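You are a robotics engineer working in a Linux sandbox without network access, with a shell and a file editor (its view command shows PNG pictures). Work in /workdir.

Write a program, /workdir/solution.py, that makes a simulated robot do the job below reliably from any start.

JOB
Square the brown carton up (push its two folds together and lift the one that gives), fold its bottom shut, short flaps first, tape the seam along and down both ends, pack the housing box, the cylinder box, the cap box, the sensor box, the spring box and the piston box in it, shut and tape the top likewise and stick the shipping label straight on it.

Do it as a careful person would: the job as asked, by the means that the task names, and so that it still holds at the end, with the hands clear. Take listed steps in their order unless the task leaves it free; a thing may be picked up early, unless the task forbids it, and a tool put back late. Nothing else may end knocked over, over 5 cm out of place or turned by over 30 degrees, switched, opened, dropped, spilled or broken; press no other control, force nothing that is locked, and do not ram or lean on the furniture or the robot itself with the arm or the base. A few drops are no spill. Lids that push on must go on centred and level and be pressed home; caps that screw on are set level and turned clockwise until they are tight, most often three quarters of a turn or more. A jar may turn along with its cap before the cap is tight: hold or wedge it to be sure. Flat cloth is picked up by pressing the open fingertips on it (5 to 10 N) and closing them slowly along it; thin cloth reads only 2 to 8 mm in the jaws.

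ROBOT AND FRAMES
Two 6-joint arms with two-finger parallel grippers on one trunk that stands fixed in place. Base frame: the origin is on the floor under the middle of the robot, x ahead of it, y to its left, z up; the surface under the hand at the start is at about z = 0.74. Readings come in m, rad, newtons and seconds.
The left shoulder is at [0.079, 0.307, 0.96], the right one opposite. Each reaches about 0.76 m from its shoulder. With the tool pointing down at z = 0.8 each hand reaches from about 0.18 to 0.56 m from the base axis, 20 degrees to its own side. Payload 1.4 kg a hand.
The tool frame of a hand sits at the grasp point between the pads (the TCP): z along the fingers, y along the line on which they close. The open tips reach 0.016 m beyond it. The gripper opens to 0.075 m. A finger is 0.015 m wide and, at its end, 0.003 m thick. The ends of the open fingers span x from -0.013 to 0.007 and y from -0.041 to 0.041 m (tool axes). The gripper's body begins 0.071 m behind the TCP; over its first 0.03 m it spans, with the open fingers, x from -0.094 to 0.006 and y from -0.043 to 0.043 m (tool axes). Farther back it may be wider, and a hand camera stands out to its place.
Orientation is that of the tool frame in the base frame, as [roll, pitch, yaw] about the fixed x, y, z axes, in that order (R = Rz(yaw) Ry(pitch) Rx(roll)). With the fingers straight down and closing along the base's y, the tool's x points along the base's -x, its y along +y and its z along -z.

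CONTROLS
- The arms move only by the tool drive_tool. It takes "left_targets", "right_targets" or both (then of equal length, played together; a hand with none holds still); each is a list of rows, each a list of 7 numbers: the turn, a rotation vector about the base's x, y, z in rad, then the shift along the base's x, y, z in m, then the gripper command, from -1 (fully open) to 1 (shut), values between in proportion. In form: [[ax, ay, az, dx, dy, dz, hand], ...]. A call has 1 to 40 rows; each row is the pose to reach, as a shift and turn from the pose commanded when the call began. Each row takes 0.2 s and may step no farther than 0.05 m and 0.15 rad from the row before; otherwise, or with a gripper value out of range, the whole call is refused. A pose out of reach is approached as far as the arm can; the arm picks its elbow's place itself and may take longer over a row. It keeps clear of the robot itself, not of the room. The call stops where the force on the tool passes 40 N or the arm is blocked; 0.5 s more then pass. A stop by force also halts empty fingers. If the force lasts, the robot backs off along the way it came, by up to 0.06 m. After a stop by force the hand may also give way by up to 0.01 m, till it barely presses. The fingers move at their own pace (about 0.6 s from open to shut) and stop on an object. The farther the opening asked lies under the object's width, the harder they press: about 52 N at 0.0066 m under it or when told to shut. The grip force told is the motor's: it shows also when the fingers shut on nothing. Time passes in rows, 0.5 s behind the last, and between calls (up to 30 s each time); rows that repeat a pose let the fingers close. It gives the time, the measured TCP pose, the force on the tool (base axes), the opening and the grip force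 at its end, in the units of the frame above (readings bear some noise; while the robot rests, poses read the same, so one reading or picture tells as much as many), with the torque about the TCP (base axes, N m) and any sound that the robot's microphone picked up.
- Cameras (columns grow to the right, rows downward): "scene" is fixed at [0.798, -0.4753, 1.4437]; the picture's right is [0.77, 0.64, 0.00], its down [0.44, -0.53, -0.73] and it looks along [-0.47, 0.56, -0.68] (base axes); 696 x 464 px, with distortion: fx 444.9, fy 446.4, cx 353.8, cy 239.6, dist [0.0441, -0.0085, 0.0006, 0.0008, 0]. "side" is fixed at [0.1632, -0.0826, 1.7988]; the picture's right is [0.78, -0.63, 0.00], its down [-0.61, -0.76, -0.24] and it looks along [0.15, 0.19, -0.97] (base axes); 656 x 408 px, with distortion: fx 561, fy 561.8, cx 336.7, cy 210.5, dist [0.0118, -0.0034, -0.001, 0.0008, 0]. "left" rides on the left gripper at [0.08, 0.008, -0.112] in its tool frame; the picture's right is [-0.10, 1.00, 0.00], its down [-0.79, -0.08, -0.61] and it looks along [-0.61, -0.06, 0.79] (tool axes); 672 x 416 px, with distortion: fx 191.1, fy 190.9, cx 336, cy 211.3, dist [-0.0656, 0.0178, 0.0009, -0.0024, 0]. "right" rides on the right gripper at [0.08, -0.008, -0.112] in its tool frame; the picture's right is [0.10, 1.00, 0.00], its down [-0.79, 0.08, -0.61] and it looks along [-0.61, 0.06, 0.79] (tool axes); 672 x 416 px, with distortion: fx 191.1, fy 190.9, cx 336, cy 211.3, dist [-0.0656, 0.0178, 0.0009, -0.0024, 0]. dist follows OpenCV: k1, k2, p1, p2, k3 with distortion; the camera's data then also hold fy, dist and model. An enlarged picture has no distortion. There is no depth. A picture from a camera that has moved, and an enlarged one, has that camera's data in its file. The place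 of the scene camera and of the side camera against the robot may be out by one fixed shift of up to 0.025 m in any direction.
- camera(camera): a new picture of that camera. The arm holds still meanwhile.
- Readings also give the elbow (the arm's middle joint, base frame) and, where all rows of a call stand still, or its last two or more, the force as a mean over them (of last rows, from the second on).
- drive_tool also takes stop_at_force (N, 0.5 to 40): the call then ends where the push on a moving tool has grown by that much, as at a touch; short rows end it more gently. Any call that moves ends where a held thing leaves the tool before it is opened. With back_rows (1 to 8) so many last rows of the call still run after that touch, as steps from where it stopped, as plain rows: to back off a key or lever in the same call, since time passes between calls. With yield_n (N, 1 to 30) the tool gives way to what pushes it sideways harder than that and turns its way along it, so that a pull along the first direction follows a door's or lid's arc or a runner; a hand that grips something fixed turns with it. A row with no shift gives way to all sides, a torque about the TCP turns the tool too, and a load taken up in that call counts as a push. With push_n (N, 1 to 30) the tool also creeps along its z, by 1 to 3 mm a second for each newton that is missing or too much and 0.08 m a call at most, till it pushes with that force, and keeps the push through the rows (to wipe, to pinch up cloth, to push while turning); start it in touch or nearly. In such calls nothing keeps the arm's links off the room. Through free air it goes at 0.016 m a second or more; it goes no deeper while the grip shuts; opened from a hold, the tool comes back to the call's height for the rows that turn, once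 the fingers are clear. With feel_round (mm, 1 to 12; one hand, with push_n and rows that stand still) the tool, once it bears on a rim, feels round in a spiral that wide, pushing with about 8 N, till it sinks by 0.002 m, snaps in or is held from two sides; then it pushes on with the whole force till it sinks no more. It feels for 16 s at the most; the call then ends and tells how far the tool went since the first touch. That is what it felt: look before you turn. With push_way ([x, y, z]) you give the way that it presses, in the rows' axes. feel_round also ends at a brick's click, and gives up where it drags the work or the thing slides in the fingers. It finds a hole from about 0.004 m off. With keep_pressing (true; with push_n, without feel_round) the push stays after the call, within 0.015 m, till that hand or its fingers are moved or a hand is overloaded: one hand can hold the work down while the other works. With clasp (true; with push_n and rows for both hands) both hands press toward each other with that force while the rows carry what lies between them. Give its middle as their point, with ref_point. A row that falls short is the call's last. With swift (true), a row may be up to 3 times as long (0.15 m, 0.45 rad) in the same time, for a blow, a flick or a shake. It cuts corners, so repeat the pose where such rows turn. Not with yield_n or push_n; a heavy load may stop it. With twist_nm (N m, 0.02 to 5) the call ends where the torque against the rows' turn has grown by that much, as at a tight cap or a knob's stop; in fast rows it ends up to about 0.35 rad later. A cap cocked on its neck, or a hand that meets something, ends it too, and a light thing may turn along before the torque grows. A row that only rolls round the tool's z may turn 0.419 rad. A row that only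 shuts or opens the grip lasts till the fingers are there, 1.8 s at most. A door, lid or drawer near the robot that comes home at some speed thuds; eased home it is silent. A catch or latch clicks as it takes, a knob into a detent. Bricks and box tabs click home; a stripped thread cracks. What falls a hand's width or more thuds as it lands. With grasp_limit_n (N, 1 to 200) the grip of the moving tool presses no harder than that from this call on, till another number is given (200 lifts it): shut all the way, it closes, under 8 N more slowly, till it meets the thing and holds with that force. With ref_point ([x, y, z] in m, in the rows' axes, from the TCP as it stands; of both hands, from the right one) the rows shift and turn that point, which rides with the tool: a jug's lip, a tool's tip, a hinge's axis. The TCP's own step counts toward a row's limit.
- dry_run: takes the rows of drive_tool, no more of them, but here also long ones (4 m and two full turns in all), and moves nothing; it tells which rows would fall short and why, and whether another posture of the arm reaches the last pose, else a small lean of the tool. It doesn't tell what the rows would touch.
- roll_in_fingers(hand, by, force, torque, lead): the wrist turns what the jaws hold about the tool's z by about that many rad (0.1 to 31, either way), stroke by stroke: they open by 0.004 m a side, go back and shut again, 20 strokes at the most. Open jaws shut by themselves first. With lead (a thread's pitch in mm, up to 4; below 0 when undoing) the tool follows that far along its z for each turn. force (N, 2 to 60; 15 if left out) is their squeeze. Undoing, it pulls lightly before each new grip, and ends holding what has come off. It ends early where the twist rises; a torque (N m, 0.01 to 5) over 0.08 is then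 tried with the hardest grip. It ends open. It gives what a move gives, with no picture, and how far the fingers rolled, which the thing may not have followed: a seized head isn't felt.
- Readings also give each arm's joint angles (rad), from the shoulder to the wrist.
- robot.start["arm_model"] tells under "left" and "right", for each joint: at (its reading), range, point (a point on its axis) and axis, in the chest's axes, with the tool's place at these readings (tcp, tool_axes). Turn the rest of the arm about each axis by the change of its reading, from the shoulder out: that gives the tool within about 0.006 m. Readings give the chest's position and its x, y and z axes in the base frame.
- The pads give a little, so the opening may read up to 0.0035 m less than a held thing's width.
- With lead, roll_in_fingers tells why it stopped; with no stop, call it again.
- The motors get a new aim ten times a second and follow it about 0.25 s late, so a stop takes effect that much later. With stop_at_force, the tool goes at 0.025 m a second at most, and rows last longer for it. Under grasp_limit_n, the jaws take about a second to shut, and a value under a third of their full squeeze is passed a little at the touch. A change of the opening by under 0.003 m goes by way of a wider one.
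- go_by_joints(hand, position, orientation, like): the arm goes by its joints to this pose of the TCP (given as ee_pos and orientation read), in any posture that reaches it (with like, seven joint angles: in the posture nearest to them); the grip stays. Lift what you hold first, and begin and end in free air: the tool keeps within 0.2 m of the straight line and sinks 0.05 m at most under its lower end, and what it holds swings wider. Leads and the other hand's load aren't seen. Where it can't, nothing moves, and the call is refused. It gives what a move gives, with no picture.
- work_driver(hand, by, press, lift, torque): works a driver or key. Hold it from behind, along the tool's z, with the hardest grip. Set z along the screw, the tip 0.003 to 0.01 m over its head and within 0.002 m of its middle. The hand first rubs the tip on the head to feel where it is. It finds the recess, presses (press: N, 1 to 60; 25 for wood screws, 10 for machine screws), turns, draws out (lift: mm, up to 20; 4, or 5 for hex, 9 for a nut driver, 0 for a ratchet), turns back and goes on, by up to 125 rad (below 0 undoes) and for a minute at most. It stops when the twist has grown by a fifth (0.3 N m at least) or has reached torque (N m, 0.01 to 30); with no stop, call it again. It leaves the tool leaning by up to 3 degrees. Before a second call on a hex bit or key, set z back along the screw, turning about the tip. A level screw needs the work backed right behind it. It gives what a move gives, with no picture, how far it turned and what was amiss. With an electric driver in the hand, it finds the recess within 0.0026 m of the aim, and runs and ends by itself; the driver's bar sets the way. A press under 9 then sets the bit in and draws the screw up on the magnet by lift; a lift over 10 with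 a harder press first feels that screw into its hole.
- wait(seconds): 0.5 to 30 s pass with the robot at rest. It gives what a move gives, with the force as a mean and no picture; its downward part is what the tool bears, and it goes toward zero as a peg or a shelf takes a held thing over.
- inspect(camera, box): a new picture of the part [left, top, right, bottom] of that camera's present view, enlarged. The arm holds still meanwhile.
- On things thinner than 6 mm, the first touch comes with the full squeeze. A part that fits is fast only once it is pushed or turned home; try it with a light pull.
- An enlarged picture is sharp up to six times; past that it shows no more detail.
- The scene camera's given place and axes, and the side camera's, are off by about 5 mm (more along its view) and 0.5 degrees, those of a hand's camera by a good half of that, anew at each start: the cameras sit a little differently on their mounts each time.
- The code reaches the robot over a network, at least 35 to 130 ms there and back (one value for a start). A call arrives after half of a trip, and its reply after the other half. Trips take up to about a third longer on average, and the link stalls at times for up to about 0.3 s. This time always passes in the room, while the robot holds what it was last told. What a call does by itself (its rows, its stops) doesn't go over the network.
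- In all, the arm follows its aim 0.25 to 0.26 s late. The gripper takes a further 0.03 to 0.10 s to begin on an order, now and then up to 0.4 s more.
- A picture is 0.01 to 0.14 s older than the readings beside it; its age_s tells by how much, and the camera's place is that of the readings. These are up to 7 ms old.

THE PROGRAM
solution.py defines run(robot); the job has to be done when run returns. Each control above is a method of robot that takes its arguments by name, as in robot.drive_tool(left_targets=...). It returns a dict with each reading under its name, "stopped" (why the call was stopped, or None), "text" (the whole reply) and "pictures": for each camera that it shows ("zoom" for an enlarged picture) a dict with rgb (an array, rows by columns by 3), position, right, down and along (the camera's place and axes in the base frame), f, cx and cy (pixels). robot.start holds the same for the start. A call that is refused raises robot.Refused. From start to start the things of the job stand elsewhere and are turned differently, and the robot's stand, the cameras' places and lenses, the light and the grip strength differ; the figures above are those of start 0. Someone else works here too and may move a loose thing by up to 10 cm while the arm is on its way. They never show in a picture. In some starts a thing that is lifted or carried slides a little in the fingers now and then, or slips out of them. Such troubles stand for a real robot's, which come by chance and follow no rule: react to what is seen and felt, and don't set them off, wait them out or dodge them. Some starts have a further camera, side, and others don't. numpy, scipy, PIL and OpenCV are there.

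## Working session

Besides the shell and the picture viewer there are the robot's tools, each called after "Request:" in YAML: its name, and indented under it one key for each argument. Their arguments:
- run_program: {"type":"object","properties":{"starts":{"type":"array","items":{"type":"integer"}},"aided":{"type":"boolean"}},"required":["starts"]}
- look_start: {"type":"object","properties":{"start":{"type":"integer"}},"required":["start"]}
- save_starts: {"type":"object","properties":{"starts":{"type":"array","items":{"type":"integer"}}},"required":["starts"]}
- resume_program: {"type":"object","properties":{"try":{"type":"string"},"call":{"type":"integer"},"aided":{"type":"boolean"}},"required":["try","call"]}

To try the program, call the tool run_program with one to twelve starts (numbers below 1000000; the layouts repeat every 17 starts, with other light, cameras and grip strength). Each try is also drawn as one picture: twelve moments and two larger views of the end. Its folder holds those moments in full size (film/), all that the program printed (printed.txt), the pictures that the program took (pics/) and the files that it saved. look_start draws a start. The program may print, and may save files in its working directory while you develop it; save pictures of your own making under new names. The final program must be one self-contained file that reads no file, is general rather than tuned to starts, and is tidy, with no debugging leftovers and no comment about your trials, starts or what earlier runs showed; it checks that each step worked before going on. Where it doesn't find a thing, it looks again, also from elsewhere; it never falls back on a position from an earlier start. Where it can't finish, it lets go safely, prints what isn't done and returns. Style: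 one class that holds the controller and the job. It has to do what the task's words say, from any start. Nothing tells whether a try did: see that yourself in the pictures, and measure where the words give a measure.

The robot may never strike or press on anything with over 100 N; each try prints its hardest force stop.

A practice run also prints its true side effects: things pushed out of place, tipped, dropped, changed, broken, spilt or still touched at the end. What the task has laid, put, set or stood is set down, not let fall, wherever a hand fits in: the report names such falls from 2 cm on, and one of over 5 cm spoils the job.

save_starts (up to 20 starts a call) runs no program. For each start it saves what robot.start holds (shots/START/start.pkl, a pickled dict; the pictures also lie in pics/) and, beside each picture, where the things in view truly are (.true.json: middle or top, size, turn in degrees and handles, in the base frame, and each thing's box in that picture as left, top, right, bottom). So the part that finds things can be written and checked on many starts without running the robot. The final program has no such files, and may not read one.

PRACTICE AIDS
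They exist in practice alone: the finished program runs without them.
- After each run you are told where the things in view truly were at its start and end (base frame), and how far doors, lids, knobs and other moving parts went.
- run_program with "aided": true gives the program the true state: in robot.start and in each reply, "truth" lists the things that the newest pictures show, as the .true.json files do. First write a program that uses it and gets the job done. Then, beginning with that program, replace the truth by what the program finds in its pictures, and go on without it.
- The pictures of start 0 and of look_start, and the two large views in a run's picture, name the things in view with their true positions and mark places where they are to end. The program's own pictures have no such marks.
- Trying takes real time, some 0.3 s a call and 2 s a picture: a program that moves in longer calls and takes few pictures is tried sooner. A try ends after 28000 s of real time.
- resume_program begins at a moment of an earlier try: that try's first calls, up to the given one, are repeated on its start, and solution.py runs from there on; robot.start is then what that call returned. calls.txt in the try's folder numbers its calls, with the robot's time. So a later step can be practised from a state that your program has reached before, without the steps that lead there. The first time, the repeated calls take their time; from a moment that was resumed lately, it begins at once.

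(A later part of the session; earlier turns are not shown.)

```bash
cd /workdir; cat src/h_carton.py src/i_job.py
```

```text
    # ------------------------------------------------------------ working on the carton

    def refind(self, views, model, guess, spread, screens, widely):
        """Fits a model that begins with x, y and yaw, seeking it round about if need be: numbers and share."""
        found = [fit(views, model, guess, spread, screens=screens)[::2]]
        middle = np.mean([part.pos for part in model(guess)], 0)
        for view in best_views(views, middle, 0.15, 2) if widely and found[0][1] < 0.72 else ():
            for _, *place in search([view], lambda *site: model(np.r_[site, guess[3:]]), guess[:2], 0.14,
                                    guess[2] + np.arange(-48, 49, 8), screens, 0.01)[:3]:
                found.append(fit(views, model, np.r_[place, guess[3:]], spread, screens=screens)[::2])
        return max(found, key=lambda result: result[1])

    def fit_carton(self, views, carton, widely):
        def shaped(x):
            return carton._replace(site=x[:3], corner=x[3], upper=x[4:])

        spread = np.r_[PLACE_DOUBT, 0.5 if carton.lower or carton.corner < 5 else 8,
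                       np.where(np.abs(carton.upper) < 10, 2, 12)]
        x, share = self.refind(views, lambda x: shaped(x).parts(), np.r_[carton.site, carton.corner, carton.upper],
                               spread, self.obstacles(["carton", "board"])[1:], widely)
        return shaped(x), share

    def merit(self, views, carton, share):
        """How well a state of the carton explains the views, by its outline and by what it covers."""
        others, middle = self.obstacles(["carton"])[1:], self.carton.centre()
        return share + sum(cover(view, carton.parts(), others, middle) for view in views) / 0.02

    def see(self):
        """Looks at the carton with all cameras: it is in one of the states `outcomes`, or as it was."""
        self.outcomes = self.outcomes or (self.carton,)
        held_down = self.aims["left"].force.any()
        states = [state for state in self.outcomes if state.upper[1] > 72 or not held_down]
        self.carton = states[0]
        x, y, height = self.carton.centre()
        site, idle = vec(x, y, self.carton.site[2]), [hand for hand in HANDS if not self.busy(hand)]
        self.approach(*at_site(site, self.steps_for(watching(height, site[2], idle), site, ())))
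        views = self.watch(states[0].centre(), 0.27) + [self.look(hand) for hand in idle]
        for widely in (False, True):
            carton, share = max((self.fit_carton(views, state, widely) for state in states),
                                key=lambda seen: self.merit(views, *seen))
            if share > 0.72:
                break
        if share < 0.5:
            raise RuntimeError("the carton is not as it should be")
        self.carton, self.outcomes = carton, ()
        for name in ("gun", "board"):
            if name in self.places:
                self.update(name, views)
        return views

    def update(self, name, views, widely=False):
        """Corrects a thing's place by the views; tells whether they show it."""
        place, share = self.refind(views, lambda x: THINGS[name].model(*x), self.places[name], PLACE_DOUBT,
                                   self.obstacles([name, "board"])[1:], widely)
        if share > 0.65:
            self.places[name] = place
        return share > 0.65

    def approach(self, step):
        """Takes the hands to a step, first the one that would be in the other's way."""
        def room(hand):
            other = OTHER[hand]
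            return self.clearance(self.body(hand, getattr(step, hand)), self.body(other, self.aims[other]), STAND)

        for hand in sorted(aims_of(step), key=room, reverse=True):
            self.travel(hand, getattr(step, hand))

    def steps_for(self, recipe, site, without=("carton",)):
        plan = self.plan([recipe], site, without)
        if plan.margin < -0.02:
            raise RuntimeError("there is no room to work")
        return plan.steps[0]

    def begin(self, recipe, *changes):
        """Goes to a recipe's first step, checks from there where the carton is, and gives the steps at that site.

        Each of the `changes` tells how the carton may be after them.
        """
        steps = self.steps_for(recipe, self.carton.site)
        self.park(*set(HANDS) - set(aims_of(steps[0])))
        self.approach(at_site(self.carton.site, steps)[0])
        views = self.watch(self.carton.centre(), 0.27) + [self.look(hand) for hand in aims_of(steps[0])]
        seen, share = self.fit_carton(views, self.carton, False)
        if share < 0.45 or np.linalg.norm(seen.centre() - self.carton.centre()) > 0.015:
            raise RuntimeError("the carton has moved")
        self.carton, self.outcomes = seen, (*(seen._replace(**change) for change in changes), seen)
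        return at_site(seen.site, steps)

    def perform(self, recipe, *changes):
        """Goes through a recipe and looks what has come of it."""
        self.move(*self.begin(recipe, *changes))
        self.see()

    def site_for(self, recipes, enough):
        """A better site for these recipes than the carton's own, or None if that has room enough."""
        here = min(self.plan(recipes, self.carton.site).margin,
                   *self.footing(rim_balls(self.carton), planes(self.obstacles(["carton"])), self.carton.site))
        if here > enough:
            return None
        there = self.plan(recipes, self.carton.site, roaming=self.carton)
        return there.site if there.margin > here + 0.005 else None

    def fingertip(self, hand):
        pos, rot = self.true_pose(hand)
        return pos + rot @ CORNER

    def span(self):
        return np.linalg.norm(self.fingertip("left") - self.fingertip("right"))

    def square_up(self):
        for enough in (0.004, -0.004) if self.carton.corner < 12 else ():
            site = self.site_for([squaring(), hoisting()], enough)
            if site is None:
                break
            self.perform(carrying(pressing(), pressing(), seen_from(self.carton.site, site), 1.8), {"site": site})
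        steps = self.begin(squaring(), {"corner": 88}, {"corner": 35})
        touch, push, lift, finish = steps[:3], steps[3:7], steps[7:9], steps[9:]
        self.move(*touch)
        for hand in HANDS:
            self.errors[hand][14] += np.clip(TABLE - self.fingertip(hand)[2], -0.004, 0.004)
        self.move(*push)
        flat = self.span()
        if flat < LENGTH + WIDTH - 0.028:
            raise RuntimeError("a fingertip slipped off its fold")
        self.move(*lift)
        if not 0.004 < flat - self.span() < 0.04:
            self.move(lift[0], *push[::-1], touch[1])
            raise RuntimeError("the carton did not open")
        self.move(*finish)
        self.see()

    def stand_up(self):
        site = self.plan([tucking(TABLE + RIM, 170), pinching(90), dangling()], TUCKING_SITE,
                         roaming=self.carton._replace(lying=False)).site
        self.perform(carrying(hoisting(self.carton.corner), dangling(), seen_from(self.carton.site, site)),
                     {"site": site, "lying": False})

    def tuck_bottom(self):
        square, tuck = self.carton._replace(corner=90), tucking(TABLE + RIM, 170)
        if max(square.upper) < 12:
            site = self.plan([tuck, pinching(90)], square.site, roaming=square).site
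            self.perform(carrying(pinching(self.carton.corner), pinching(92), seen_from(square.site, site)),
                         {"site": site, "corner": 90})
        self.perform(tuck, {"upper": (90, 0, 90, 0)})

    def lay_down(self):
        site = self.carton.site + OFF_MIDDLE * heading(self.carton.site[2] + 90)
        self.perform(ROLL_DOWN, Carton(site, 90, lower=90)._asdict())

    def turn_upright(self):
        site = self.carton.site - OFF_MIDDLE * heading(self.carton.site[2] + 90)
        self.perform(ROLL_OVER, {"site": site, "lying": False})

    def tow(self, recipes, liked, reserved=()):
        """Drags the standing carton to where these recipes have most room."""
        hold, friction = towing(self.carton.centre()[2]), 0.3 + 0.25 * len(self.done & set(BOXES))
        site = self.plan([*recipes, hold], liked, roaming=self.carton, reserved=reserved).site
        if not alike(site, self.carton.site):
            self.perform(carrying(hold, hold, seen_from(self.carton.site, site), friction), {"site": site})

    def tuck_top(self):
        tuck = tucking(TABLE + FACE, 124)
        self.tow([tuck], TUCKING_SITE)
        self.perform(tuck, *({"upper": (right, 0, left, 0)} for right, left in ((65, 65), (65, 15), (15, 65))))

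    # ------------------------------------------------------------ taking things up

    def locate(self, name):
        """Looks all over the table for a thing that is not where it was."""
        place = self.find(name, self.look_round(OVER_MIDDLE + OVER_SIDE), self.haunt(name, True))
        if place is None:
            raise RuntimeError(f"the {name} is not to be seen")
        self.places[name] = place

    def take(self, name, recipe):
        """Takes up a thing by a recipe in the frame of its place, after a look from just above it."""
        for _ in range(4):
            if name not in self.places:
                self.locate(name)
            place = self.places[name]
            turns = (0, 180) if name in BOXES else (0,)
            plan = min((self.plan([recipe], place + (0, 0, by), [name, "board"]) for by in turns),
                       key=lambda plan: np.linalg.norm(plan.costs))
            self.places[name], steps = plan.site, plan.steps[0]
            self.approach(at_site(plan.site, steps)[0])
            views = self.watch(vec(*place[:2], TABLE), 0.27) + [self.look(hand) for hand in aims_of(steps[0])]
            if not self.update(name, views, True):
                del self.places[name]
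            elif alike(self.places[name], plan.site):
                self.update(name, views[-1:])
                self.move(*at_site(self.places[name], steps))
                return self.places.pop(name)
        raise RuntimeError(f"the {name} does not lie still")

    def true_grasp(self, hand, views, parts, grasp):
        """How a hand truly holds a thing with these parts."""
        pos, rot = self.true_pose(hand)

        def changed(x):
            return grasp[0] + x[:3], from_rotvec(x[3:]) @ grasp[1]

        def model(x):
            axes = rot @ changed(x)[1].T
            return [part._replace(pos=pos - axes @ changed(x)[0], rot=axes) for part in parts]

        x, _, share = fit(views, model, np.zeros(6), (0.008, 0.001, 0.004, 0.015, 0.06, 0.015))
        return changed(x if share > 0.4 else np.zeros(6))

    def gun_grasp(self):
        views = self.watch(self.aims["right"].pos, 0.25) + [self.look("right")]
        return self.true_grasp("right", views, lying_gun(0, 0, 0), GUN_GRASP)

    # ------------------------------------------------------------ sealing

    def seal(self, end):
        """Shuts the long flaps that face up and tapes them."""
        centre = self.carton.centre()[2]
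        shutting, *later = {"bottom": (shutting_bottom, ROLL_DOWN, ROLL_OVER),
                            "top": (shutting_top, Recipe(labelling, []))}[end]
        if "gun" not in self.places:
            self.locate("gun")
        if max(self.carton.upper[1::2]) < 12:
            self.tow([shutting(), taping(centre), *later], TAPING_SITE, [self.room_for_gun()])
        changes = [{"upper": (90, far, 90, near)} for far, near in ((90, 90), (50, 50), (90, 25), (45, 8), (15, 50))]
        if min(self.carton.upper[1::2]) < 72:
            bent = max(self.carton.upper[1], 0)
            self.perform(shutting(bent) if bent < 30 else shutting_again(centre, bent), *changes)
        self.outcomes = tuple(self.carton._replace(**change) for change in changes)
        if min(self.carton.upper[1::2]) < 72:
            raise RuntimeError("the long flaps did not shut")
        self.carton, self.outcomes = self.outcomes[0], self.outcomes[:2]
        place = self.take("gun", taking_gun())
        self.gun_home = place if self.gun_home is None else self.gun_home
        self.tape()
        self.put_gun_back()
        if not np.nanmin(self.tape_profile(self.see())) > 0.2:
            raise RuntimeError("the tape has a gap")
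        self.done.add(end)

    def room_for_gun(self):
        """The space that the carton must leave for the hand that takes the gun."""
        body = self.body("right", at_site(self.places["gun"], taking_gun().steps(0))[1].right)
        return shadow(np.vstack([body.hand, body.links]) + (0, 0, 0, 0.008), self.carton.centre()[2] + FACE)

    def tape(self):
        centre, site = self.carton.centre()[2], self.carton.site
        self.travel("right", at_site(site, self.steps_for(taping(centre), site))[0].right)
        above, hold, *steps = at_site(site, self.steps_for(taping(centre, self.gun_grasp()), site))
        if not self.busy("left"):
            self.travel("left", above.left)
            self.move(hold)
        self.move(above._replace(left=None), *steps)

    def tape_profile(self, views):
        """How much yellower the seam is than the card beside it, from the left leg's end to the right one's."""
        top, rot = self.carton.centre() + FACE * Z, turn(Z, self.carton.site[2])
        depths = np.arange(0.014, 0.036, 0.01)
        spots = ([(-END * X - depth * Z, -X) for depth in depths[::-1]]
                 + [(x * X, Z) for x in np.linspace(-0.1, 0.1, 21)] + [(END * X - depth * Z, X) for depth in depths])
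        profile = np.full(len(spots), np.nan)
        for index, (spot, normal) in enumerate(spots):
            points = top + (spot + np.outer((-0.008, 0.008, -0.045, 0.045), Y)) @ rot.T
            for view in views:
                pixels, facing = project(view, points), unit(view["pose"][0] - points[0]) @ rot @ normal
                if facing > 0.25 and sample(view["free"], pixels).min() > 0.9:
                    yellow = sample(view["tone"], pixels) @ (1, -1, 0)
                    profile[index] = np.fmax(profile[index], yellow[:2].min() - yellow[2:].mean())
        return profile

    def put_gun_back(self):
        self.park("left")
        home = self.gun_home
        self.approach(at_site(home, self.steps_for(taking_gun(), home))[-1])
        above, beside, down, low, high = at_site(home, self.steps_for(taking_gun(self.gun_grasp()), home))
        self.move(high, low._replace(pace=0.012), down._replace(pace=0.004, hold=1, grips=None))
        self.places["gun"], self.gun_home = home, None
        self.move(beside._replace(hold=3), above)

    # ------------------------------------------------------------ packing and labelling

    def pack(self, name):
        if not self.busy("left"):
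            if not self.done & set(BOXES) or self.plan([stowing(name)], self.carton.site).margin < -0.01:
                self.tow([stowing(box) for box in BOXES if box not in self.done], PACKING_SITE)
            self.park("right")
            self.take(name, taking_box(name, BOARD_TOP))
        self.approach(at_site(self.carton.site, self.steps_for(stowing(name), self.carton.site))[0])
        grasp = self.true_grasp("left", [self.look("left")], box_parts(name, 0, 0, 0), box_grasp(name))
        self.move(*self.begin(stowing(name, grasp[0] - box_grasp(name)[0])))
        self.done.add(name)

    def lay_label(self):
        self.park("left")
        if not self.busy("right"):
            self.places["label"] = self.take("label", Recipe(taking_label, []))
        self.approach(at_site(self.carton.site, self.steps_for(Recipe(labelling, []), self.carton.site))[0])
        views = self.watch(self.carton.centre() + 0.08 * Z, 0.2) + [self.look("right")]
        seen, share = self.fit_carton(views, self.carton, False)
        if share < 0.45 or not alike(seen.site, self.carton.site):
            raise RuntimeError("the carton has moved")
        hanging, _, share = fit(views, lambda x: label_parts(LABEL_SPOT + vec(0.016, 0, x[3]), x[4], *x[:3]),
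                                np.r_[self.carton.site, CARTON_TOP + 0.079, 46], (0.01, 0.01, 10, 0.004, 4))
        if share < 0.4:
            raise RuntimeError("the label does not hang in the fingers as it should")
        self.move(*at_site(seen.site, at_site(seen_from(hanging[:3], self.carton.site), labelling()[1:])))
        self.done.add("laid")

    def press_label(self):
        views, site = self.see(), self.carton.site
        place, share = self.refind(views, lambda x: label_parts(CARTON_TOP * Z, 0, *x),
                                   site + turn(Z, site[2]) @ LABEL_SPOT, PLACE_DOUBT, (), True)
        if share < 0.5:
            raise RuntimeError("the label is not on the carton")
        steps = at_site(place, self.steps_for(dabbing(), place))
        self.park("left")
        self.approach(steps[0])
        self.move(*steps)
        self.done.add("pressed")

    # ------------------------------------------------------------ the job

    def undone(self):
        """The stages that are still to do, by how the carton was last seen: words and action."""
        done, carton = self.done, self.carton or Carton(ZERO)
        turned, long_flaps_bent = carton.lower > 0, max(carton.upper[1::2]) > 12
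        return [(words, action) for words, action, finished in (
            ("find the things", self.survey, "survey" in done),
            ("square the carton up", self.square_up, carton.corner > 70 or not carton.lying),
            ("stand it on end", self.stand_up, turned or not carton.lying),
            ("fold the short bottom flaps", self.tuck_bottom, turned or long_flaps_bent or min(carton.upper[::2]) > 80),
            ("shut and tape the bottom", partial(self.seal, "bottom"), "bottom" in done),
            ("lay the carton down", self.lay_down, turned),
            ("turn it upright", self.turn_upright, turned and not carton.lying),
            *((f"pack the {name} box", partial(self.pack, name), name in done) for name in BOXES),
            ("fold the short top flaps", self.tuck_top, turned and (long_flaps_bent or min(carton.upper[::2]) > 50)),
            ("shut and tape the top", partial(self.seal, "top"), "top" in done),
            ("lay the label on", self.lay_label, "laid" in done),
            ("press the label down", self.press_label, "pressed" in done)) if not finished]

    def let_go(self):
        """Takes the force off both hands and draws them back; they keep only what they carry."""
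        eased, back = {}, {}
        for hand, aim in self.aims.items():
            here = Aim(*self.true_pose(hand), aim.opening, load=aim.load)
            if aim.load.name and (self.opening(hand) > 0.012 or aim.load.name == "label"):
                eased[hand], back[hand] = here, shifted(here, np.clip(1.0 - here.pos[2], 0.02, 0.12) * Z)
            else:
                opening = min(self.opening(hand) + 0.008, WIDE) if aim.opening == 0 else aim.opening
                eased[hand] = here._replace(opening=opening, load=NO_LOAD)
                back[hand] = shifted(eased[hand], 0.015 * Z - 0.05 * here.rot[:, 2])
            if min(self.margins([Step(**{hand: back[hand]})], STAND)) < -0.012:
                back[hand] = eased[hand]
        self.move(Step(**eased, pace=0.01, hold=3), Step(**back, pace=0.01))

    def recover(self):
        """After trouble: frees the hands, puts the gun back and looks at the carton anew."""
        self.let_go()
        if self.aims["right"].load.name == "gun" and self.gun_home is not None:
            self.put_gun_back()
        self.park(*HANDS)
        if "survey" in self.done:
            self.see()

    def attempt(self, action):
        """Tells whether an action went through without trouble."""
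        try:
            action()
        except (RuntimeError, self.robot.Refused) as trouble:
            print("Trouble:", trouble)
            return False
        return True

    def work(self):
        tries, sound = Counter(), True
        while sound and (stages := self.undone()) and tries[stages[0][0]] < TRIES:
            words, action = stages[0]
            tries[words] += 1
            sound = any(self.attempt(each) for each in (action, self.recover, self.recover, self.recover))
        if not sound:
            self.attempt(self.let_go)
        self.attempt(partial(self.park, *HANDS))
        if self.undone():
            print("Not done:", ", ".join(words for words, _ in self.undone()))


def run(robot):
    Packer(robot).work()
```

```bash
cd /workdir; cat src/d_aims.py src/e_moves.py
```

```text
# ---------------------------------------------------------------- what the hands aim for

# What a hand carries: its name, its balls, its weight and its centre of gravity, in the tool frame.
Load = namedtuple("Load", "name balls weight centre")
NO_LOAD = Load("", np.zeros((0, 4)), 0, ZERO)

# A true pose of the tool, its opening, the force that it exerts at a point of its own frame, and a torque.
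Aim = namedtuple("Aim", "pos rot opening force at torque load", defaults=(0, ZERO, TIP, ZERO, NO_LOAD))

# Aims that the hands reach together, at `pace` metres a row, and keep for `hold` rows. `grips` is the width of what
# they must then have between their fingers, and `short` how far above the aims they may stay at most.
# An `exact` step is corrected by the readings.
Step = namedtuple("Step", "left right pace hold grips short exact", defaults=(None, None, 0.03, 0, None, None, False))

# A function that gives steps in the frame of a site, and its arguments' least, best and greatest values.
Recipe = namedtuple("Recipe", "steps choices")
Plan = namedtuple("Plan", "margin site steps costs")

# An arm as balls: the hand with its load where it truly is, the hand where it is told to go, and the links;
# and the room that its joints have left, in radians.
Body = namedtuple("Body", "hand told links room")


def hull(points):
    return cv2.approxPolyDP(cv2.convexHull(np.float32(points)[:, :2].copy()), 0.002, True)[:, 0]


def rim_balls(carton):
    """Balls round the foot of the carton's outline, in the frame of its site."""
    corners = np.vstack([part.shape.starts @ part.rot.T + part.pos for part in carton._replace(site=ZERO).parts()])
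    points = np.vstack(np.linspace(hull(corners), np.roll(hull(corners), 1, 0), 12))
    return np.array([(*point, z, 0.005) for point in points
                     for z in np.arange(TABLE + 0.003, min(corners[:, 2].max(), TABLE + 0.04), 0.03)])


def shadow(balls, height):
    """An upright solid round those of the balls that reach below this height."""
    rings = [ball[:3] + ball[3] * heading(angle) for ball in balls if ball[2] - ball[3] < height
             for angle in range(0, 360, 45)]
    return Part(prism(hull(rings), 0, height), ZERO, np.eye(3), "")


def touching(point, rot, opening=0, force=ZERO, at=TIP, torque=ZERO, load=NO_LOAD):
    """The aim that brings the tool's point `at` to the given point."""
    return Aim(point - rot @ at, rot, opening, force, at, torque, load)


def shifted(aim, by, **changes):
    """The aim moved aside, exerting no force."""
    return aim._replace(**{"pos": aim.pos + by, "force": ZERO, "torque": ZERO, **changes})


def blend(start, end, share):
    pos, force, at, torque = (getattr(start, name) * (1 - share) + getattr(end, name) * share
                              for name in ("pos", "force", "at", "torque"))
    rot = from_rotvec(share * to_rotvec(end.rot @ start.rot.T)) @ start.rot
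    return Aim(pos, rot, end.opening, force, at, torque, end.load)


def loaded(hand, aim, joints):
    """The joint angles to ask for in place of these, so that the soft joints bear the aim's load and force."""
    joints = np.clip(joints, *JOINT_RANGE.T)
    if not (aim.force.any() or aim.load.weight):
        return joints
    arm, weight = chain(hand, joints), aim.load.weight * Z
    moments = (aim.torque + cross(arm.rot @ aim.at, aim.force) + cross(arm.rot @ aim.load.centre, weight)
               + cross((arm.tcp - arm.points).T, aim.force + weight).T)
    return joints + (arm.axes * moments).sum(1) / JOINT_STIFFNESS


def aims_of(step):
    return {hand: aim for hand, aim in zip(HANDS, step) if aim}


def at_site(site, steps):
    """Steps given in the frame of a site on the table (x, y, yaw), in the base frame."""
    origin, rot = vec(*site[:2], 0), turn(Z, site[2])
    return [step._replace(**{hand: aim._replace(pos=origin + rot @ aim.pos, rot=rot @ aim.rot,
                                                force=rot @ aim.force, torque=rot @ aim.torque)
                             for hand, aim in aims_of(step).items()}) for step in steps]


def seen_from(site, other):
    """One site in the frame of another."""
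    return vec(*(turn(Z, -site[2])[:2, :2] @ np.subtract(other, site)[:2]), wrap(other[2] - site[2]))


def alike(site, other):
    return np.abs(seen_from(site, other) / (0.012, 0.012, 8)).max() < 1


def planes(parts):
    """The parts' faces in the base frame: normals, offsets, and where each part's sides and its two ends begin."""
    normals = [part.shape.normals @ part.rot.T for part in parts]
    return (np.vstack(normals), np.concatenate([part.shape.offsets + n @ part.pos for part, n in zip(parts, normals)]),
            np.cumsum([0] + [count for n in normals for count in (len(n) - 2, 2)])[:-1])


def gap(balls, solids):
    """A lower bound of the distance between balls and the solids with these planes."""
    normals, offsets, starts = solids
    beyond = np.maximum.reduceat(balls[:, :3] @ normals.T - offsets, starts, axis=1)
    most, least = np.maximum(beyond[:, ::2], beyond[:, 1::2]), np.minimum(beyond[:, ::2], beyond[:, 1::2])
    return (np.where(least > 0, np.hypot(most, least), most) - balls[:, 3:]).min()


BEAM = Part(block(-0.13, 0.13, -0.46, 0.46, 0.86, 0.9), np.zeros(3), np.eye(3), "")
POLE = Part(disc(0, 0, 0.01, 0, 2), np.zeros(3), np.eye(3), "")
STAND = planes([BEAM, POLE, BEAM._replace(shape=block(-0.13, 0.146, -0.46, 0.46, 0.6, 0.85))])
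TABLE_TOP = Part(block(-1, 2, -2, 2, 0, TABLE - 0.02), np.zeros(3), np.eye(3), "")
EASE = 0.012
PARKED = vec(-0.25, -0.1, 1.9, 1.34, 1.57, -0.25)
OVER_MIDDLE = [(0.9, 0.45, 1.3, 1.3, 1.57, 0.9), (1.0, 0.5, 1.4, 1.3, 2.2, 0.3), (0.8, 0.5, 1.3, 1.2, 1.7, -1.5),
               (-0.2, -0.4, 2.7, 0.0, 0.8, -0.7), (0.5, 0.2, 2.3, -0.2, 0.9, 1.0), (-0.1, 0.4, 2.0, 1.2, 1.1, 0.8)]
OVER_SIDE = [(-0.25, 0.0, 1.75, 1.35, 1.57, 0.1), (-0.2, -0.1, 1.9, 1.3, 1.7, 1.7), (0.1, -0.2, 2.5, 0.5, 2.3, -1.0)]

# How far the readings may be out. An arm: its joints' zeros, its camera's mount and its own mount.
ARM_DOUBT = np.repeat([0.015, 0.05, 0.0012, 0.005, 0.006, 0.007], 3)
CAMERA_DOUBT = np.repeat([0.02, 0.01], 3)
VIEW_DOUBT = np.repeat([0.0008, 0.003], 3)
PLACE_DOUBT = vec(0.03, 0.03, 10)


# ---------------------------------------------------------------- recipes
# In the frame of the carton's site x runs along the carton to the right and y away from the robot.

def leaning(along, away, x):
    """A tool that points down, then by one angle along x and by another away from the robot."""
    return turn(X, away) @ frame(sin(along) * X - cos(along) * Z, x=x)


def watching(height, yaw, hands):
    """Each hand turns its camera to the end of the carton on its own side."""
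    def steps(*choice):
        aims = {}
        for hand, (around, above, distance, roll) in zip(hands, np.reshape(choice, (-1, 4))):
            back = SIDE[hand] * cos(above) * heading(around) + sin(above) * Z
            rot = frame(-back, x=Z) @ turn(Z, -SIDE[hand] * roll) @ turn(Y, 10)
            aims[hand] = touching(height * Z + distance * back, rot, WIDE, at=EYE)
        return [Step(**aims)]

    return Recipe(steps, [choice for hand in hands for choice in (
        (-120, np.clip(-90 - 20 * SIDE[hand] - yaw, -55, 55), 120), (25, 42, 55), (0.3, 0.38, 0.48), (-20, 70, 120))])


def carrying(take, give, shift, friction=0.0):
    """Takes hold as one recipe says, goes to another site and lets go as another says, backwards."""
    def steps(*choice):
        first, last = take.steps(*choice), give.steps(*choice)
        way = first[-1:]
        for share in np.linspace(0, 1, 4 + int(abs(shift[2]) / 15))[1:]:
            aims = {hand: blend(aim, getattr(last[-1], hand), share) for hand, aim in aims_of(first[-1]).items()}
            for hand, aim in aims_of(*at_site(share * shift, [Step(**aims)])).items():
                aims[hand] = aim._replace(force=aim.force + friction * unit(aim.pos - getattr(way[-1], hand).pos))
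            way.append(Step(**aims, pace=0.01, hold=2 * int(share)))
        return first + way[1:] + at_site(shift, [later._replace(**aims_of(step), grips=None)
                                                 for step, later in zip(last[::-1], last[-1:] + last[::-1])])

    return Recipe(steps, take.choices)


def pressing():
    """Both hands press on the flat carton, so that it slides along with them."""
    def steps(*choice):
        def both(height, force, **how):
            return Step(*(touching(vec(x, y, TABLE + height), leaning(along, away, heading(yaw)), 0, -force * Z)
                          for x, y, along, away, yaw in (choice[:5], choice[5:])), **how)

        return [both(0.1, 0), both(0.025, 0), both(0.008, 4, pace=0.005, hold=1)]

    return Recipe(steps, [(-0.08, -0.05, 0.02), (-0.04, 0, 0.04), (-15, 15, 35), (-10, 10, 40), (-150, -90, -30),
                          (0.13, 0.19, 0.23), (-0.04, 0, 0.04), (-35, -15, 15), (-10, 10, 40), (-150, -90, -30)])


def squaring():
    """The shut fingertips push the folds together, level with the creases; the right one lifts its fold over."""
    def steps(aside, spare, *leans):
        def tip(side, x, z, force):
            return touching(vec(x, aside, TABLE + z), leaning(-32 * side, leans[side > 0], -Y - 0.22 * side * X), 0,
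                            force, CORNER)

        def left(back=0.0, up=0.0, force=ZERO):
            return tip(-1, -END - back, 0.0025 + up, force)

        def right(angle, radius=0.15, push=0):
            return tip(1, 0.111 + radius * cos(angle), 0.007 + radius * sin(angle), -push * X)

        beside = right(0, 0.152 + spare)
        return [Step(left(spare, 0.1), shifted(beside, 0.1 * Z)), Step(left(spare, 0.02), shifted(beside, 0.02 * Z)),
                Step(left(spare, -0.003, -5 * Z), shifted(beside, -0.008 * Z, force=-5 * Z), 0.004, 1),
                Step(left(spare, 0.002), beside, 0.004), Step(left(0.002), right(0, 0.155), 0.004, exact=True),
                Step(left(-0.005), right(0, 0.146), 0.004),
                *(Step(left(0, 0, push * X - min(push, 5) * Z), right(angle, 0.15 - angle / 25000, push), 0.008)
                  for angle, push in ((0, 16), (12, 16), (25, 13), (45, 6), (60, 4), (80, 3), (105, 2))),
                Step(left(0.01, 0.05), right(108, 0.145)), Step(left(0.12, 0.2)),
                *(Step(None, right(angle, radius), 0.008, hold) for angle, radius, hold in
                  ((125, 0.143, 0), (148, 0.143, 8), (138, 0.153, 0), (120, 0.158, 0), (100, 0.164, 0),
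                   (75, 0.172, 0), (65, 0.21, 0)))]

    return Recipe(steps, [(-0.025, -0.005, 0.02), (0.005, 0.011, 0.012), (2, 7, 35), (2, 7, 35)])


def rolling(depth, height, near, above, middle=0.0):
    """Clasps the ends off centre and lifts, so that the carton tips a quarter turn away from the robot.

    `depth` and `height` are the carton's half sizes; the clasp is `near` and `above` from its middle.
    """
    def steps(along_left, along_right, lean_left, lean_right):
        def both(point, spare, **how):
            aims = []
            for side, along, lean in ((-1, along_left, lean_left), (1, along_right, lean_right)):
                rot = leaning(-side * along, lean, -Y - 0.42 * side * X)
                aims.append(touching(point + side * (END + 0.002 + spare) * X, rot, 0,
                                     ZERO if spare else -7 * side * X, CORNER))
            return at_site((0, middle, 0), [Step(*aims, **how)])[0]

        start, end = vec(0, -near, TABLE + height + above), vec(0, above, TABLE + depth + near)
        apex = vec(0, above, TABLE + np.hypot(depth + near, height + above) + 0.012)
        return [both(start + 0.11 * Z, 0.04), both(start, 0.025), both(start, 0.003, pace=0.01, exact=True),
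                both(start, 0, pace=0.005, hold=1), both(apex, 0, pace=0.005, hold=4), both(end, 0, pace=0.005, hold=3),
                both(end, 0.025, pace=0.01), both(end + 0.06 * Z, 0.05)]

    return Recipe(steps, [(28, 36, 45), (28, 36, 45), (0, 25, 55), (0, 25, 55)])


OFF_MIDDLE = (RIM - FACE) / 2
ROLL_DOWN = rolling(FLANK, RIM - OFF_MIDDLE, 0.055, 0.05)
ROLL_OVER = rolling(RIM - OFF_MIDDLE, FLANK, 0.009, 0.006, middle=-OFF_MIDDLE)


def pinching(corner):
    """Both hands pinch the upright short flaps of the tube."""
    def steps(*leans):
        def both(height, opening, **how):
            return Step(*(Aim(vec(side * (END - CARD / 2), 0, TABLE + RIM + SHORT_HINGE + FLAP + height),
                              turn(Z, corner - 90) @ leaning(0, lean, -Y), opening)
                          for side, lean in zip((-1, 1), leans)), **how)

        return [both(0.035, 0.04), both(-0.013, 0.04, pace=0.015), both(-0.013, 0, hold=4, grips=CARD),
                both(-0.009, 0)]

    return Recipe(steps, [(0, 15, 45), (0, 15, 45)])


TUCKING_SITE = vec(0.39, 0, -75)


def tucking(centre, deepest):
    """The open fingertips bend both short flaps inward, far past level, because they spring back."""
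    def on_flap(side, lean, angle, force, up):
        inward, radius = -side * X, np.interp(angle, (30, 110, 150), (0.062, 0.04, 0.05))
        normal = sin(angle) * Z - cos(angle) * inward
        point = (vec(side * (END - CARD / 2), 0, centre + SHORT_HINGE + up)
                 + radius * (sin(angle) * inward + cos(angle) * Z) + CARD / 2 * normal)
        rot = leaning(-side * np.interp(angle, (110, 150, 175), (35, 22, 4)), lean, -inward)
        return touching(point, rot, 0.05, -force * normal, CORNER)

    def steps(*leans):
        def both(angle, force=0, up=0.0, **how):
            return Step(*(on_flap(side, lean, angle, force, up) for side, lean in zip((-1, 1), leans)), **how)

        angles = np.linspace(10, deepest, 9)
        return [both(-25, up=0.04), both(-20), *(both(angle, 4, pace=0.008) for angle in angles),
                both(deepest, 4, hold=7), *(both(angle, pace=0.015) for angle in angles[-2:2:-2]), both(40, up=0.05)]

    return Recipe(steps, [(-5, 3, 9), (-5, 3, 9)])


def on_far_flap(centre, x, along, angle=0, opening=0, up=0.0, force=ZERO, torque=ZERO):
    """The left hand at the rim of the far long flap, which is folded by this angle."""
    hinge, rot = vec(x, FLANK - CARD / 2, centre + LONG_HINGE), leaning(along, angle, -X)
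    pos = hinge + turn(X, angle) @ ((0.06 + up) * Z)
    return Aim(pos, rot, opening, force, rot.T @ (hinge - pos), torque)


def towing(centre, bent=0):
    """The left hand pinches the far flap, which stands bent by this angle."""
    def steps(x, along):
        pinch = partial(on_far_flap, centre, x, along, bent)
        return [Step(pinch(0.04, 0.05)), Step(pinch(0.04), pace=0.015), Step(pinch(), hold=4, grips=CARD)]

    return Recipe(steps, [(-0.08, -0.02, 0.04), (-20, 10, 50)])


TUBE_WEIGHT = 1.5
HOIST_CHOICES = [(-0.04, -0.01, 0.01), (-20, 15, 50), (18, 28, 40)]


def hoisting(corner=88):
    """A finger lifts the upper near flap of the lying tube till it lines up with the hand, which then pinches it."""
    def steps(x, along, first):
        def at(tilt, opening=0, above=0.0, back=0.0, by=ZERO):
< truncated lines 294-300 >
..., 0.01), pace=0.008), Step(at(first, 0.014, 0.004), pace=0.008),
                Step(at(first), hold=4, grips=CARD), Step(at(first + 6, by=0.01 * Z), pace=0.008),
                Step(at(62, by=vec(0, -0.125, 0.022)), pace=0.008, grips=CARD)]

    return Recipe(steps, HOIST_CHOICES)


def dangling():
    """The left hand holds the upright tube by its far flap, just clear of the table."""
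    def steps(x, along, _):
        *way, pinch = towing(TABLE + RIM).steps(x, along)
        return [*way, pinch, Step(shifted(pinch.left, 0.022 * Z, force=TUBE_WEIGHT * Z), pace=0.005, hold=2)]

    return Recipe(steps, HOIST_CHOICES)


HOLD_CHOICES = [(-0.085, -0.07, -0.055), (25, 38, 55)]


def holding_down(centre, x, along, force, angle=90, tilt=0, opening=0.05):
    """The left hand's open fingertips on the far flap, and on both long flaps once they are shut."""
    normal = sin(angle) * Z + cos(angle) * Y
    point = (vec(x + 0.008, FLANK - CARD / 2, centre + LONG_HINGE + 0.003 * (1 - tilt / 62))
             + np.interp(angle, (65, 90), (0.055, 0.05)) * (cos(angle) * Z - sin(angle) * Y) + CARD * normal)
    aim = touching(point, leaning(along, tilt, -X), opening, -force * normal, CORNER + opening / 2 * Y)
    return aim._replace(at=CORNER) if force > 12 else aim


NEAR_CHOICES = [(-0.02, -0.005, 0.04), (-45, -25, 0), (20, 30, 50), (-130, -90, -30)]


def on_near_flap(centre, x, along, away, yaw, angle, force=0, up=0.0):
    """The right hand's shut fingertips on the outside of the near long flap."""
    normal = sin(angle) * Z - cos(angle) * Y
    point = (vec(x, CARD / 2 - FLANK, centre + LONG_HINGE + up) + 0.007 * normal
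             + np.interp(angle, (40, 90), (0.062, 0.052)) * (sin(angle) * Y + cos(angle) * Z))
    return touching(point, leaning(along, away, heading(yaw)), 0, -force * normal)


def folding_near(near, backing):
    """Steps in which the right hand folds the near flap; `backing` gives the left hand's aim against a level push."""
    return [Step(backing(force * cos(angle)), near(angle, force), 0.01)
            for angle, force in ((0, 2), (20, 9), (45, 8.5), (70, 9), (90, 10))]


def shutting_bottom(bent=0):
    """The left hand folds the far flap part of the way and backs the tube, while the right one folds the near flap."""
    def steps(x, along, right_x, *right):
        def far(angle, backing=0.0):
            return on_far_flap(TABLE + RIM, x, along, angle, force=vec(0, -0.8 * backing, -6),
                               torque=vec(0.3 + angle / 400, 0, 0.8 * backing * (x - right_x)))

        near, down = partial(on_near_flap, TABLE + RIM, right_x, *right), partial(holding_down, TABLE + RIM, x, along)
        above, *pinch = towing(TABLE + RIM, bent).steps(x, along)
        return [above._replace(right=near(-25, 0, 0.03)), *pinch, Step(far(15), near(-20)), Step(far(26)),
                *folding_near(near, partial(far, 26)), Step(far(45), near(90, 12), 0.01), Step(far(62), pace=0.01),
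                *(Step(down(10, *how), pace=0.01)
                  for how in ((62, 55, 0.015), (64, 40, 0.03), (68, 20, 0.045), (75,), (90,))),
                Step(down(18), pace=0.01, hold=2, short=0.003), Step(right=near(90), pace=0.01),
                Step(right=near(0, 0, 0.04))]

    return Recipe(steps, HOLD_CHOICES + NEAR_CHOICES)


def pressing_shut(centre, along, near):
    """Steps that fold the near flap while the left hand presses on the far one, and leave that hand on both."""
    down = partial(holding_down, centre, -0.072, along)
    back = down(19, 90, -14, 0.012)
    return [Step(back, pace=0.01, hold=1),
            *folding_near(near, lambda push: back._replace(force=back.force - 0.4 * push * Y)),
            Step(down(10, 90, -14), near(90, 12), 0.008), Step(down(18), pace=0.01, hold=2, short=0.003),
            Step(right=near(90), pace=0.01), Step(right=near(0, 0, 0.04))]


def shutting_top(bent=0):
    """Shuts the far flap and then the near one over the packed carton's short flaps, which spring up.

    Till the far flap holds them, the sloping edge of the right hand's fingers lies level on the rims of both.
    """
    def steps(along, hold_along, bridge_away, *right):
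        def far(angle):
            return pinch(angle, force=-3 * Z, torque=(0.3 + angle / 400) * X)

        def bridge(height, force=0):
            aim = touching(vec(-0.055, -0.024, TABLE + FACE + SHORT_HINGE + height), leaning(-37, bridge_away, -X), 0,
                           -force * Z, TIP - 0.008 * X)
            return aim._replace(at=vec(-0.05, 0, -0.017))

        def down(force, angle=90, tilt=0, opening=0.05):
            x, lean = (np.interp(tilt, (-14, 35), ends) for ends in ((-0.076, -0.092), (hold_along, along)))
            return holding_down(TABLE + FACE, x, lean, force, angle, tilt, opening)

        near, pinch = partial(on_near_flap, TABLE + FACE, *right), partial(on_far_flap, TABLE + FACE, -0.096, along)
        return [Step(pinch(bent, 0.04, 0.045), bridge(0.1)), Step(pinch(bent, 0.04), bridge(0.04), 0.015),
                Step(right=bridge(-0.006, 7), pace=0.006, hold=1, short=0.016), Step(pinch(bent), hold=4, grips=CARD),
                Step(far(15)), Step(far(40), hold=1, grips=CARD),
                Step(right=bridge(0.1), pace=0.012), Step(right=near(-25, 0, 0.045)), Step(far(53), near(-20)),
                Step(far(74), near(0), 0.01, 1),
                *(Step(down(*how), near(0, 2), 0.008) for how in (
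                    (8, 73, 60, 0.011), (8, 73, 35, 0.018), (10, 77, 15, 0.026), (12, 90, -14, 0.03))),
                *pressing_shut(TABLE + FACE, hold_along, near)]

    return Recipe(steps, [(66, 70, 76), (15, 28, 45), (-5, 3, 10)] + NEAR_CHOICES)


def shutting_again(centre, bent):
    """Presses down long flaps that have sprung back, the far one to this angle."""
    def steps(along, *right):
        far = partial(holding_down, centre, -0.072, along, tilt=-14, opening=0.012)
        near = partial(on_near_flap, centre, *right)
        return [Step(shifted(far(0, 15), 0.02 * Z), near(-25, 0, 0.03)), Step(far(0, bent - 15), near(-20), 0.015),
                *(Step(far(force, angle), near(0, 2), 0.008) for force, angle in np.linspace((3, bent), (12, 90), 4)),
                *pressing_shut(centre, along, near)]

    return Recipe(steps, [(15, 30, 55)] + NEAR_CHOICES)


# A grasp is the pose of the tool in the frame of what it holds.
GUN_GRASP = vec(-0.045, -0.0175, -0.003), leaning(30, 0, X)
GUN_LOAD = Load("gun", np.array([
    *((x, -0.0175, 0, 0.016) for x in (-0.135, -0.11, -0.085)), (0.12, -0.038, 0, 0.028),
    *((*vec(0.035, 0.0095, 0) + 0.028 * heading(angle), 0.028) for angle in range(0, 360, 60))]), 4.3, 0.01 * X)


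def holding(load, grasp, point, rot, at=ZERO, force=ZERO):
    """The aim that gives a held thing this turn and brings its point `at` to the given point."""
    pos, back = -grasp[1].T @ grasp[0], grasp[1].T
    return touching(point, rot @ grasp[1], 0, force, pos + back @ at,
                    load=load._replace(balls=placed(load.balls, pos, back), centre=pos + back @ load.centre))


def taking(hand, held, width, opening):
    """Steps that take up a thing of this width; `held` is the aim that holds it where it lies."""
    empty = held._replace(load=NO_LOAD, opening=opening)
    return [Step(**{hand: aim}, **how) for aim, how in (
        (shifted(empty, 0.07 * Z), {}), (empty, {"pace": 0.012, "hold": 1}),
        (empty._replace(opening=0), {"hold": 4, "grips": width}), (shifted(held, 0.006 * Z), {"pace": 0.005}),
        (shifted(held, 0.07 * Z), {"pace": 0.015, "grips": width}))]


def taking_gun(grasp=GUN_GRASP):
    def steps(lean):
        handle = GUN_GRASP[0]
        held = holding(GUN_LOAD, grasp, handle + (TABLE + GUN_HEIGHT) * Z, turn(X, lean), handle)
        return taking("right", held, 0.022, 0.06)

    return Recipe(steps, [(-8, 0, 8)])


TAPING_SITE = vec(0.45, -0.05, -37)


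def taping(centre, grasp=GUN_GRASP):
    """Rolls tape up the right end, along the seam and down the left end, and cuts it off.

    The left hand holds the flaps till the tape does, and then backs the carton from beside the seam.
    """
    def roll(x, z, tilt, along=0, up=0, **how):
        aim = holding(GUN_LOAD, grasp, vec(x, -0.002, centre + FACE + z), turn(Y, tilt) @ turn(X, 90), ROLLER,
                      vec(along, 0, up))
        return Step(right=aim, **{"pace": 0.006, **how})

    def steps(x, along, back_x, back_along, back_away, back_yaw):
        hold, out, radius = holding_down(centre, x, along, 18), END + ROLLER_RADIUS, ROLLER_RADIUS
        back = touching(vec(back_x, 0.058, centre + FACE + 0.002), leaning(back_along, back_away, heading(back_yaw)),
                        0, -15 * Z)
        against = back._replace(force=back.force - 3 * X)
        return [roll(out + 0.03, 0.03, 80, left=shifted(hold, 0.04 * Z)), Step(hold, pace=0.01),
                roll(out + 0.018, -0.052, 88, pace=0.02, exact=True),
                roll(out, -0.052, 88, -4.5, hold=2), roll(out, -0.017, 88, -4, 0.5, exact=True),
                roll(out, -0.008, 88, -1.2, 0.5), roll(out - 0.003, 0.013, 88, -1, 0.5),
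                roll(END - 0.005, radius + 0.005, 88, -0.5, hold=1), roll(END - 0.012, radius, 88, -0.5, -5),
                roll(0.035, radius, 78, -0.5, -7, exact=True),
                Step(shifted(hold, ZERO), pace=0.01), Step(shifted(hold, vec(-0.02, 0.02, 0.04), opening=0)),
                Step(shifted(back, 0.03 * Z)), Step(back, pace=0.01),
                roll(-0.04, radius, 60, -0.5, -7), roll(0.02 - END, radius, 44, -0.5, -6),
                roll(0.004 - END, radius, 41, 0, -2.5), roll(-out - 0.003, 0.004, 39, 0, -0.5),
                roll(-out - 0.005, -0.015, 37), roll(-out, -0.012, 37, 3, -0.5, exact=True),
                roll(-out, -0.012, 37, 8, -0.5, left=against, exact=True),
                roll(-out, -0.055, 37, 8, -0.5), roll(-out, -0.054, 62, 4, -1),
                roll(-out - 0.025, -0.05, 62, left=back), roll(-out - 0.025, 0.05, 62, pace=0.015),
                Step(shifted(back, 0.04 * Z), pace=0.015)]

    return Recipe(steps, HOLD_CHOICES + [(-0.06, 0, 0.03), (-10, 15, 45), (-60, -42, -20), (120, 180, 240)])


# Where each box goes in the carton: its middle, what it stands on, the grasp's place along it and the tool's lean.
Slot = namedtuple("Slot", "x y above grasp along")
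SLOTS = {"housing": Slot(0.055, 0.03, 0, -0.037, 8), "cylinder": Slot(0.055, -0.03, 0, -0.037, 8),
         "cap": Slot(-0.036, -0.03, 0, 0.035, 0), "sensor": Slot(-0.032, 0.03, 0, 0.031, 0),
         "spring": Slot(0.004, -0.03, 0.036, 0.005, 4), "piston": Slot(0.004, 0.03, 0.03, 0.005, 4)}
CARTON_FLOOR = TABLE + 0.008
PACKING_SITE = vec(0.41, 0.0, -40)


def box_load(name):
    length, width, height = BOXES[name][1]
    return Load(name, np.array([(x * (length / 2 - 0.012), y * (width / 2 - 0.012), 0.014, 0.014)
                                for x in (-1, 0, 1) for y in (-1, 1)]), 0.8, height / 2 * Z)


def box_grasp(name, lean=0, pitch=0):
    slot = SLOTS[name]
    return touching(vec(slot.grasp, 0, BOXES[name][1][2] - 0.014), leaning(slot.along + pitch, lean, -X))[:2]


def taking_box(name, foot):
    """Takes up a box, in the frame of its place."""
    def steps(*leans):
        held, width = holding(box_load(name), box_grasp(name, *leans), foot * Z, np.eye(3)), BOXES[name][1][1]
        return taking("left", held, width, width + 0.02)

    return Recipe(steps, [(-25, 0, 25), (-10, 0, 10)])


def stowing(name, slid=ZERO):
    """Lowers a box between the upright flaps and sets it down in its slot; the fingers may have `slid` on it."""
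    slot, width = SLOTS[name], BOXES[name][1][1]
    grasp, opening = (box_grasp(name)[0] + slid, box_grasp(name)[1]), width + 0.006

    def steps(tilt):
        def at(x, y, z, along=0, force=0):
            rot, point = turn(X, 8 * y / 0.03) @ turn(Y, -along), vec(x, y, z)
            return holding(box_load(name), grasp, point, rot, slot.grasp * X, -force * Z)

        x, foot, back = slot.x + slot.grasp, CARTON_FLOOR + slot.above + 0.003, 0.014 * (slot.x < 0)
        way = [at(x, 0, TABLE + FACE + RIM + 0.018 + (0.044 + slot.grasp) * sin(tilt), tilt),
               at(x, 0.3 * slot.y, CARTON_FLOOR + 0.09, 0.3 * tilt), at(x - back, slot.y, CARTON_FLOOR + 0.05),
               at(x - back, slot.y, foot + 0.022), at(x, slot.y, foot + 0.018)]
        down = at(x, slot.y, foot, force=1.5)
        return [*(Step(aim, pace=0.012) for aim in way), Step(down, pace=0.006, hold=1, grips=width, short=0.018),
                Step(shifted(down, 0.001 * Z, opening=opening, load=NO_LOAD), hold=3),
                *(Step(aim._replace(opening=opening, load=NO_LOAD), pace=0.015) for aim in way[::-1])]

    return Recipe(steps, [(0, 15, 35)])


LABEL_LOAD = Load("label", np.array([(x, 0, z, 0.02) for x in (-0.025, 0.025) for z in (0.05, 0.1)]), 0, ZERO)
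LABEL_SPOT = vec(0, -0.032, 0)
CARTON_TOP = TABLE + 2 * FACE


def on_label(middle, back=0.0, up=0.0, opening=0, load=NO_LOAD):
    """The right hand at the free end of a label that lies with its middle at this point."""
    return touching(middle + vec(-0.043 - back, 0, up), turn(Y, 35) @ frame(X, x=-Y), opening, load=load)


def taking_label():
    """Pinches the end that sticks out of the feeder and peels the label off."""
    at = partial(on_label, (TABLE + FEEDER_HEIGHT) * Z)
    return [Step(right=at(0.05, 0.06, 0.035)), Step(right=at(0.025, 0.01, 0.035), pace=0.015),
            Step(right=at(0, -0.001, 0.035), pace=0.005, exact=True), Step(right=at(0, 0.002), hold=4),
            Step(right=at(0.01, 0.02), pace=0.005), Step(right=at(0.04, 0.11, load=LABEL_LOAD), pace=0.01)]


def labelling():
    """Lays the label on the near long flap, its hanging end first, and draws the fingers out from under it."""
    at = partial(on_label, LABEL_SPOT + CARTON_TOP * Z)
    return [Step(right=at(-0.03, 0.11, load=LABEL_LOAD)), Step(right=at(-0.03, 0.085), pace=0.01, exact=True),
            *(Step(right=at(0.1 * cos(angle) - 0.1, 0.1 * sin(angle)), pace=0.005) for angle in (45, 30, 18, 6)),
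            Step(right=at(0, 0.008, 0.012), hold=3), Step(right=at(0.028, 0.007, 0.012), pace=0.003),
            Step(right=at(0.04, 0.06, 0.012))]


def dabbing():
    """The fingertips press the label down spot by spot, in the frame of its place."""
    def steps(along):
        def at(x, opening, up, force=0):
            return touching(vec(x, 0, CARTON_TOP + up), leaning(along, 0, -X), opening, -force * Z)

        return [Step(right=at(-0.045, 0.054, 0.06)), *(
            step for opening, way in ((0.054, 1), (0.018, -1)) for x in np.linspace(-0.046, 0.046, 6)[::way]
            for step in (Step(right=at(x, opening, 0.008)), Step(right=at(x, opening, 0, 8), pace=0.008, hold=2),
                         Step(right=at(x, opening, 0.008), pace=0.012, hold=1))), Step(right=at(-0.045, 0.018, 0.06))]

    return Recipe(steps, [(-25, 0, 25)])
```

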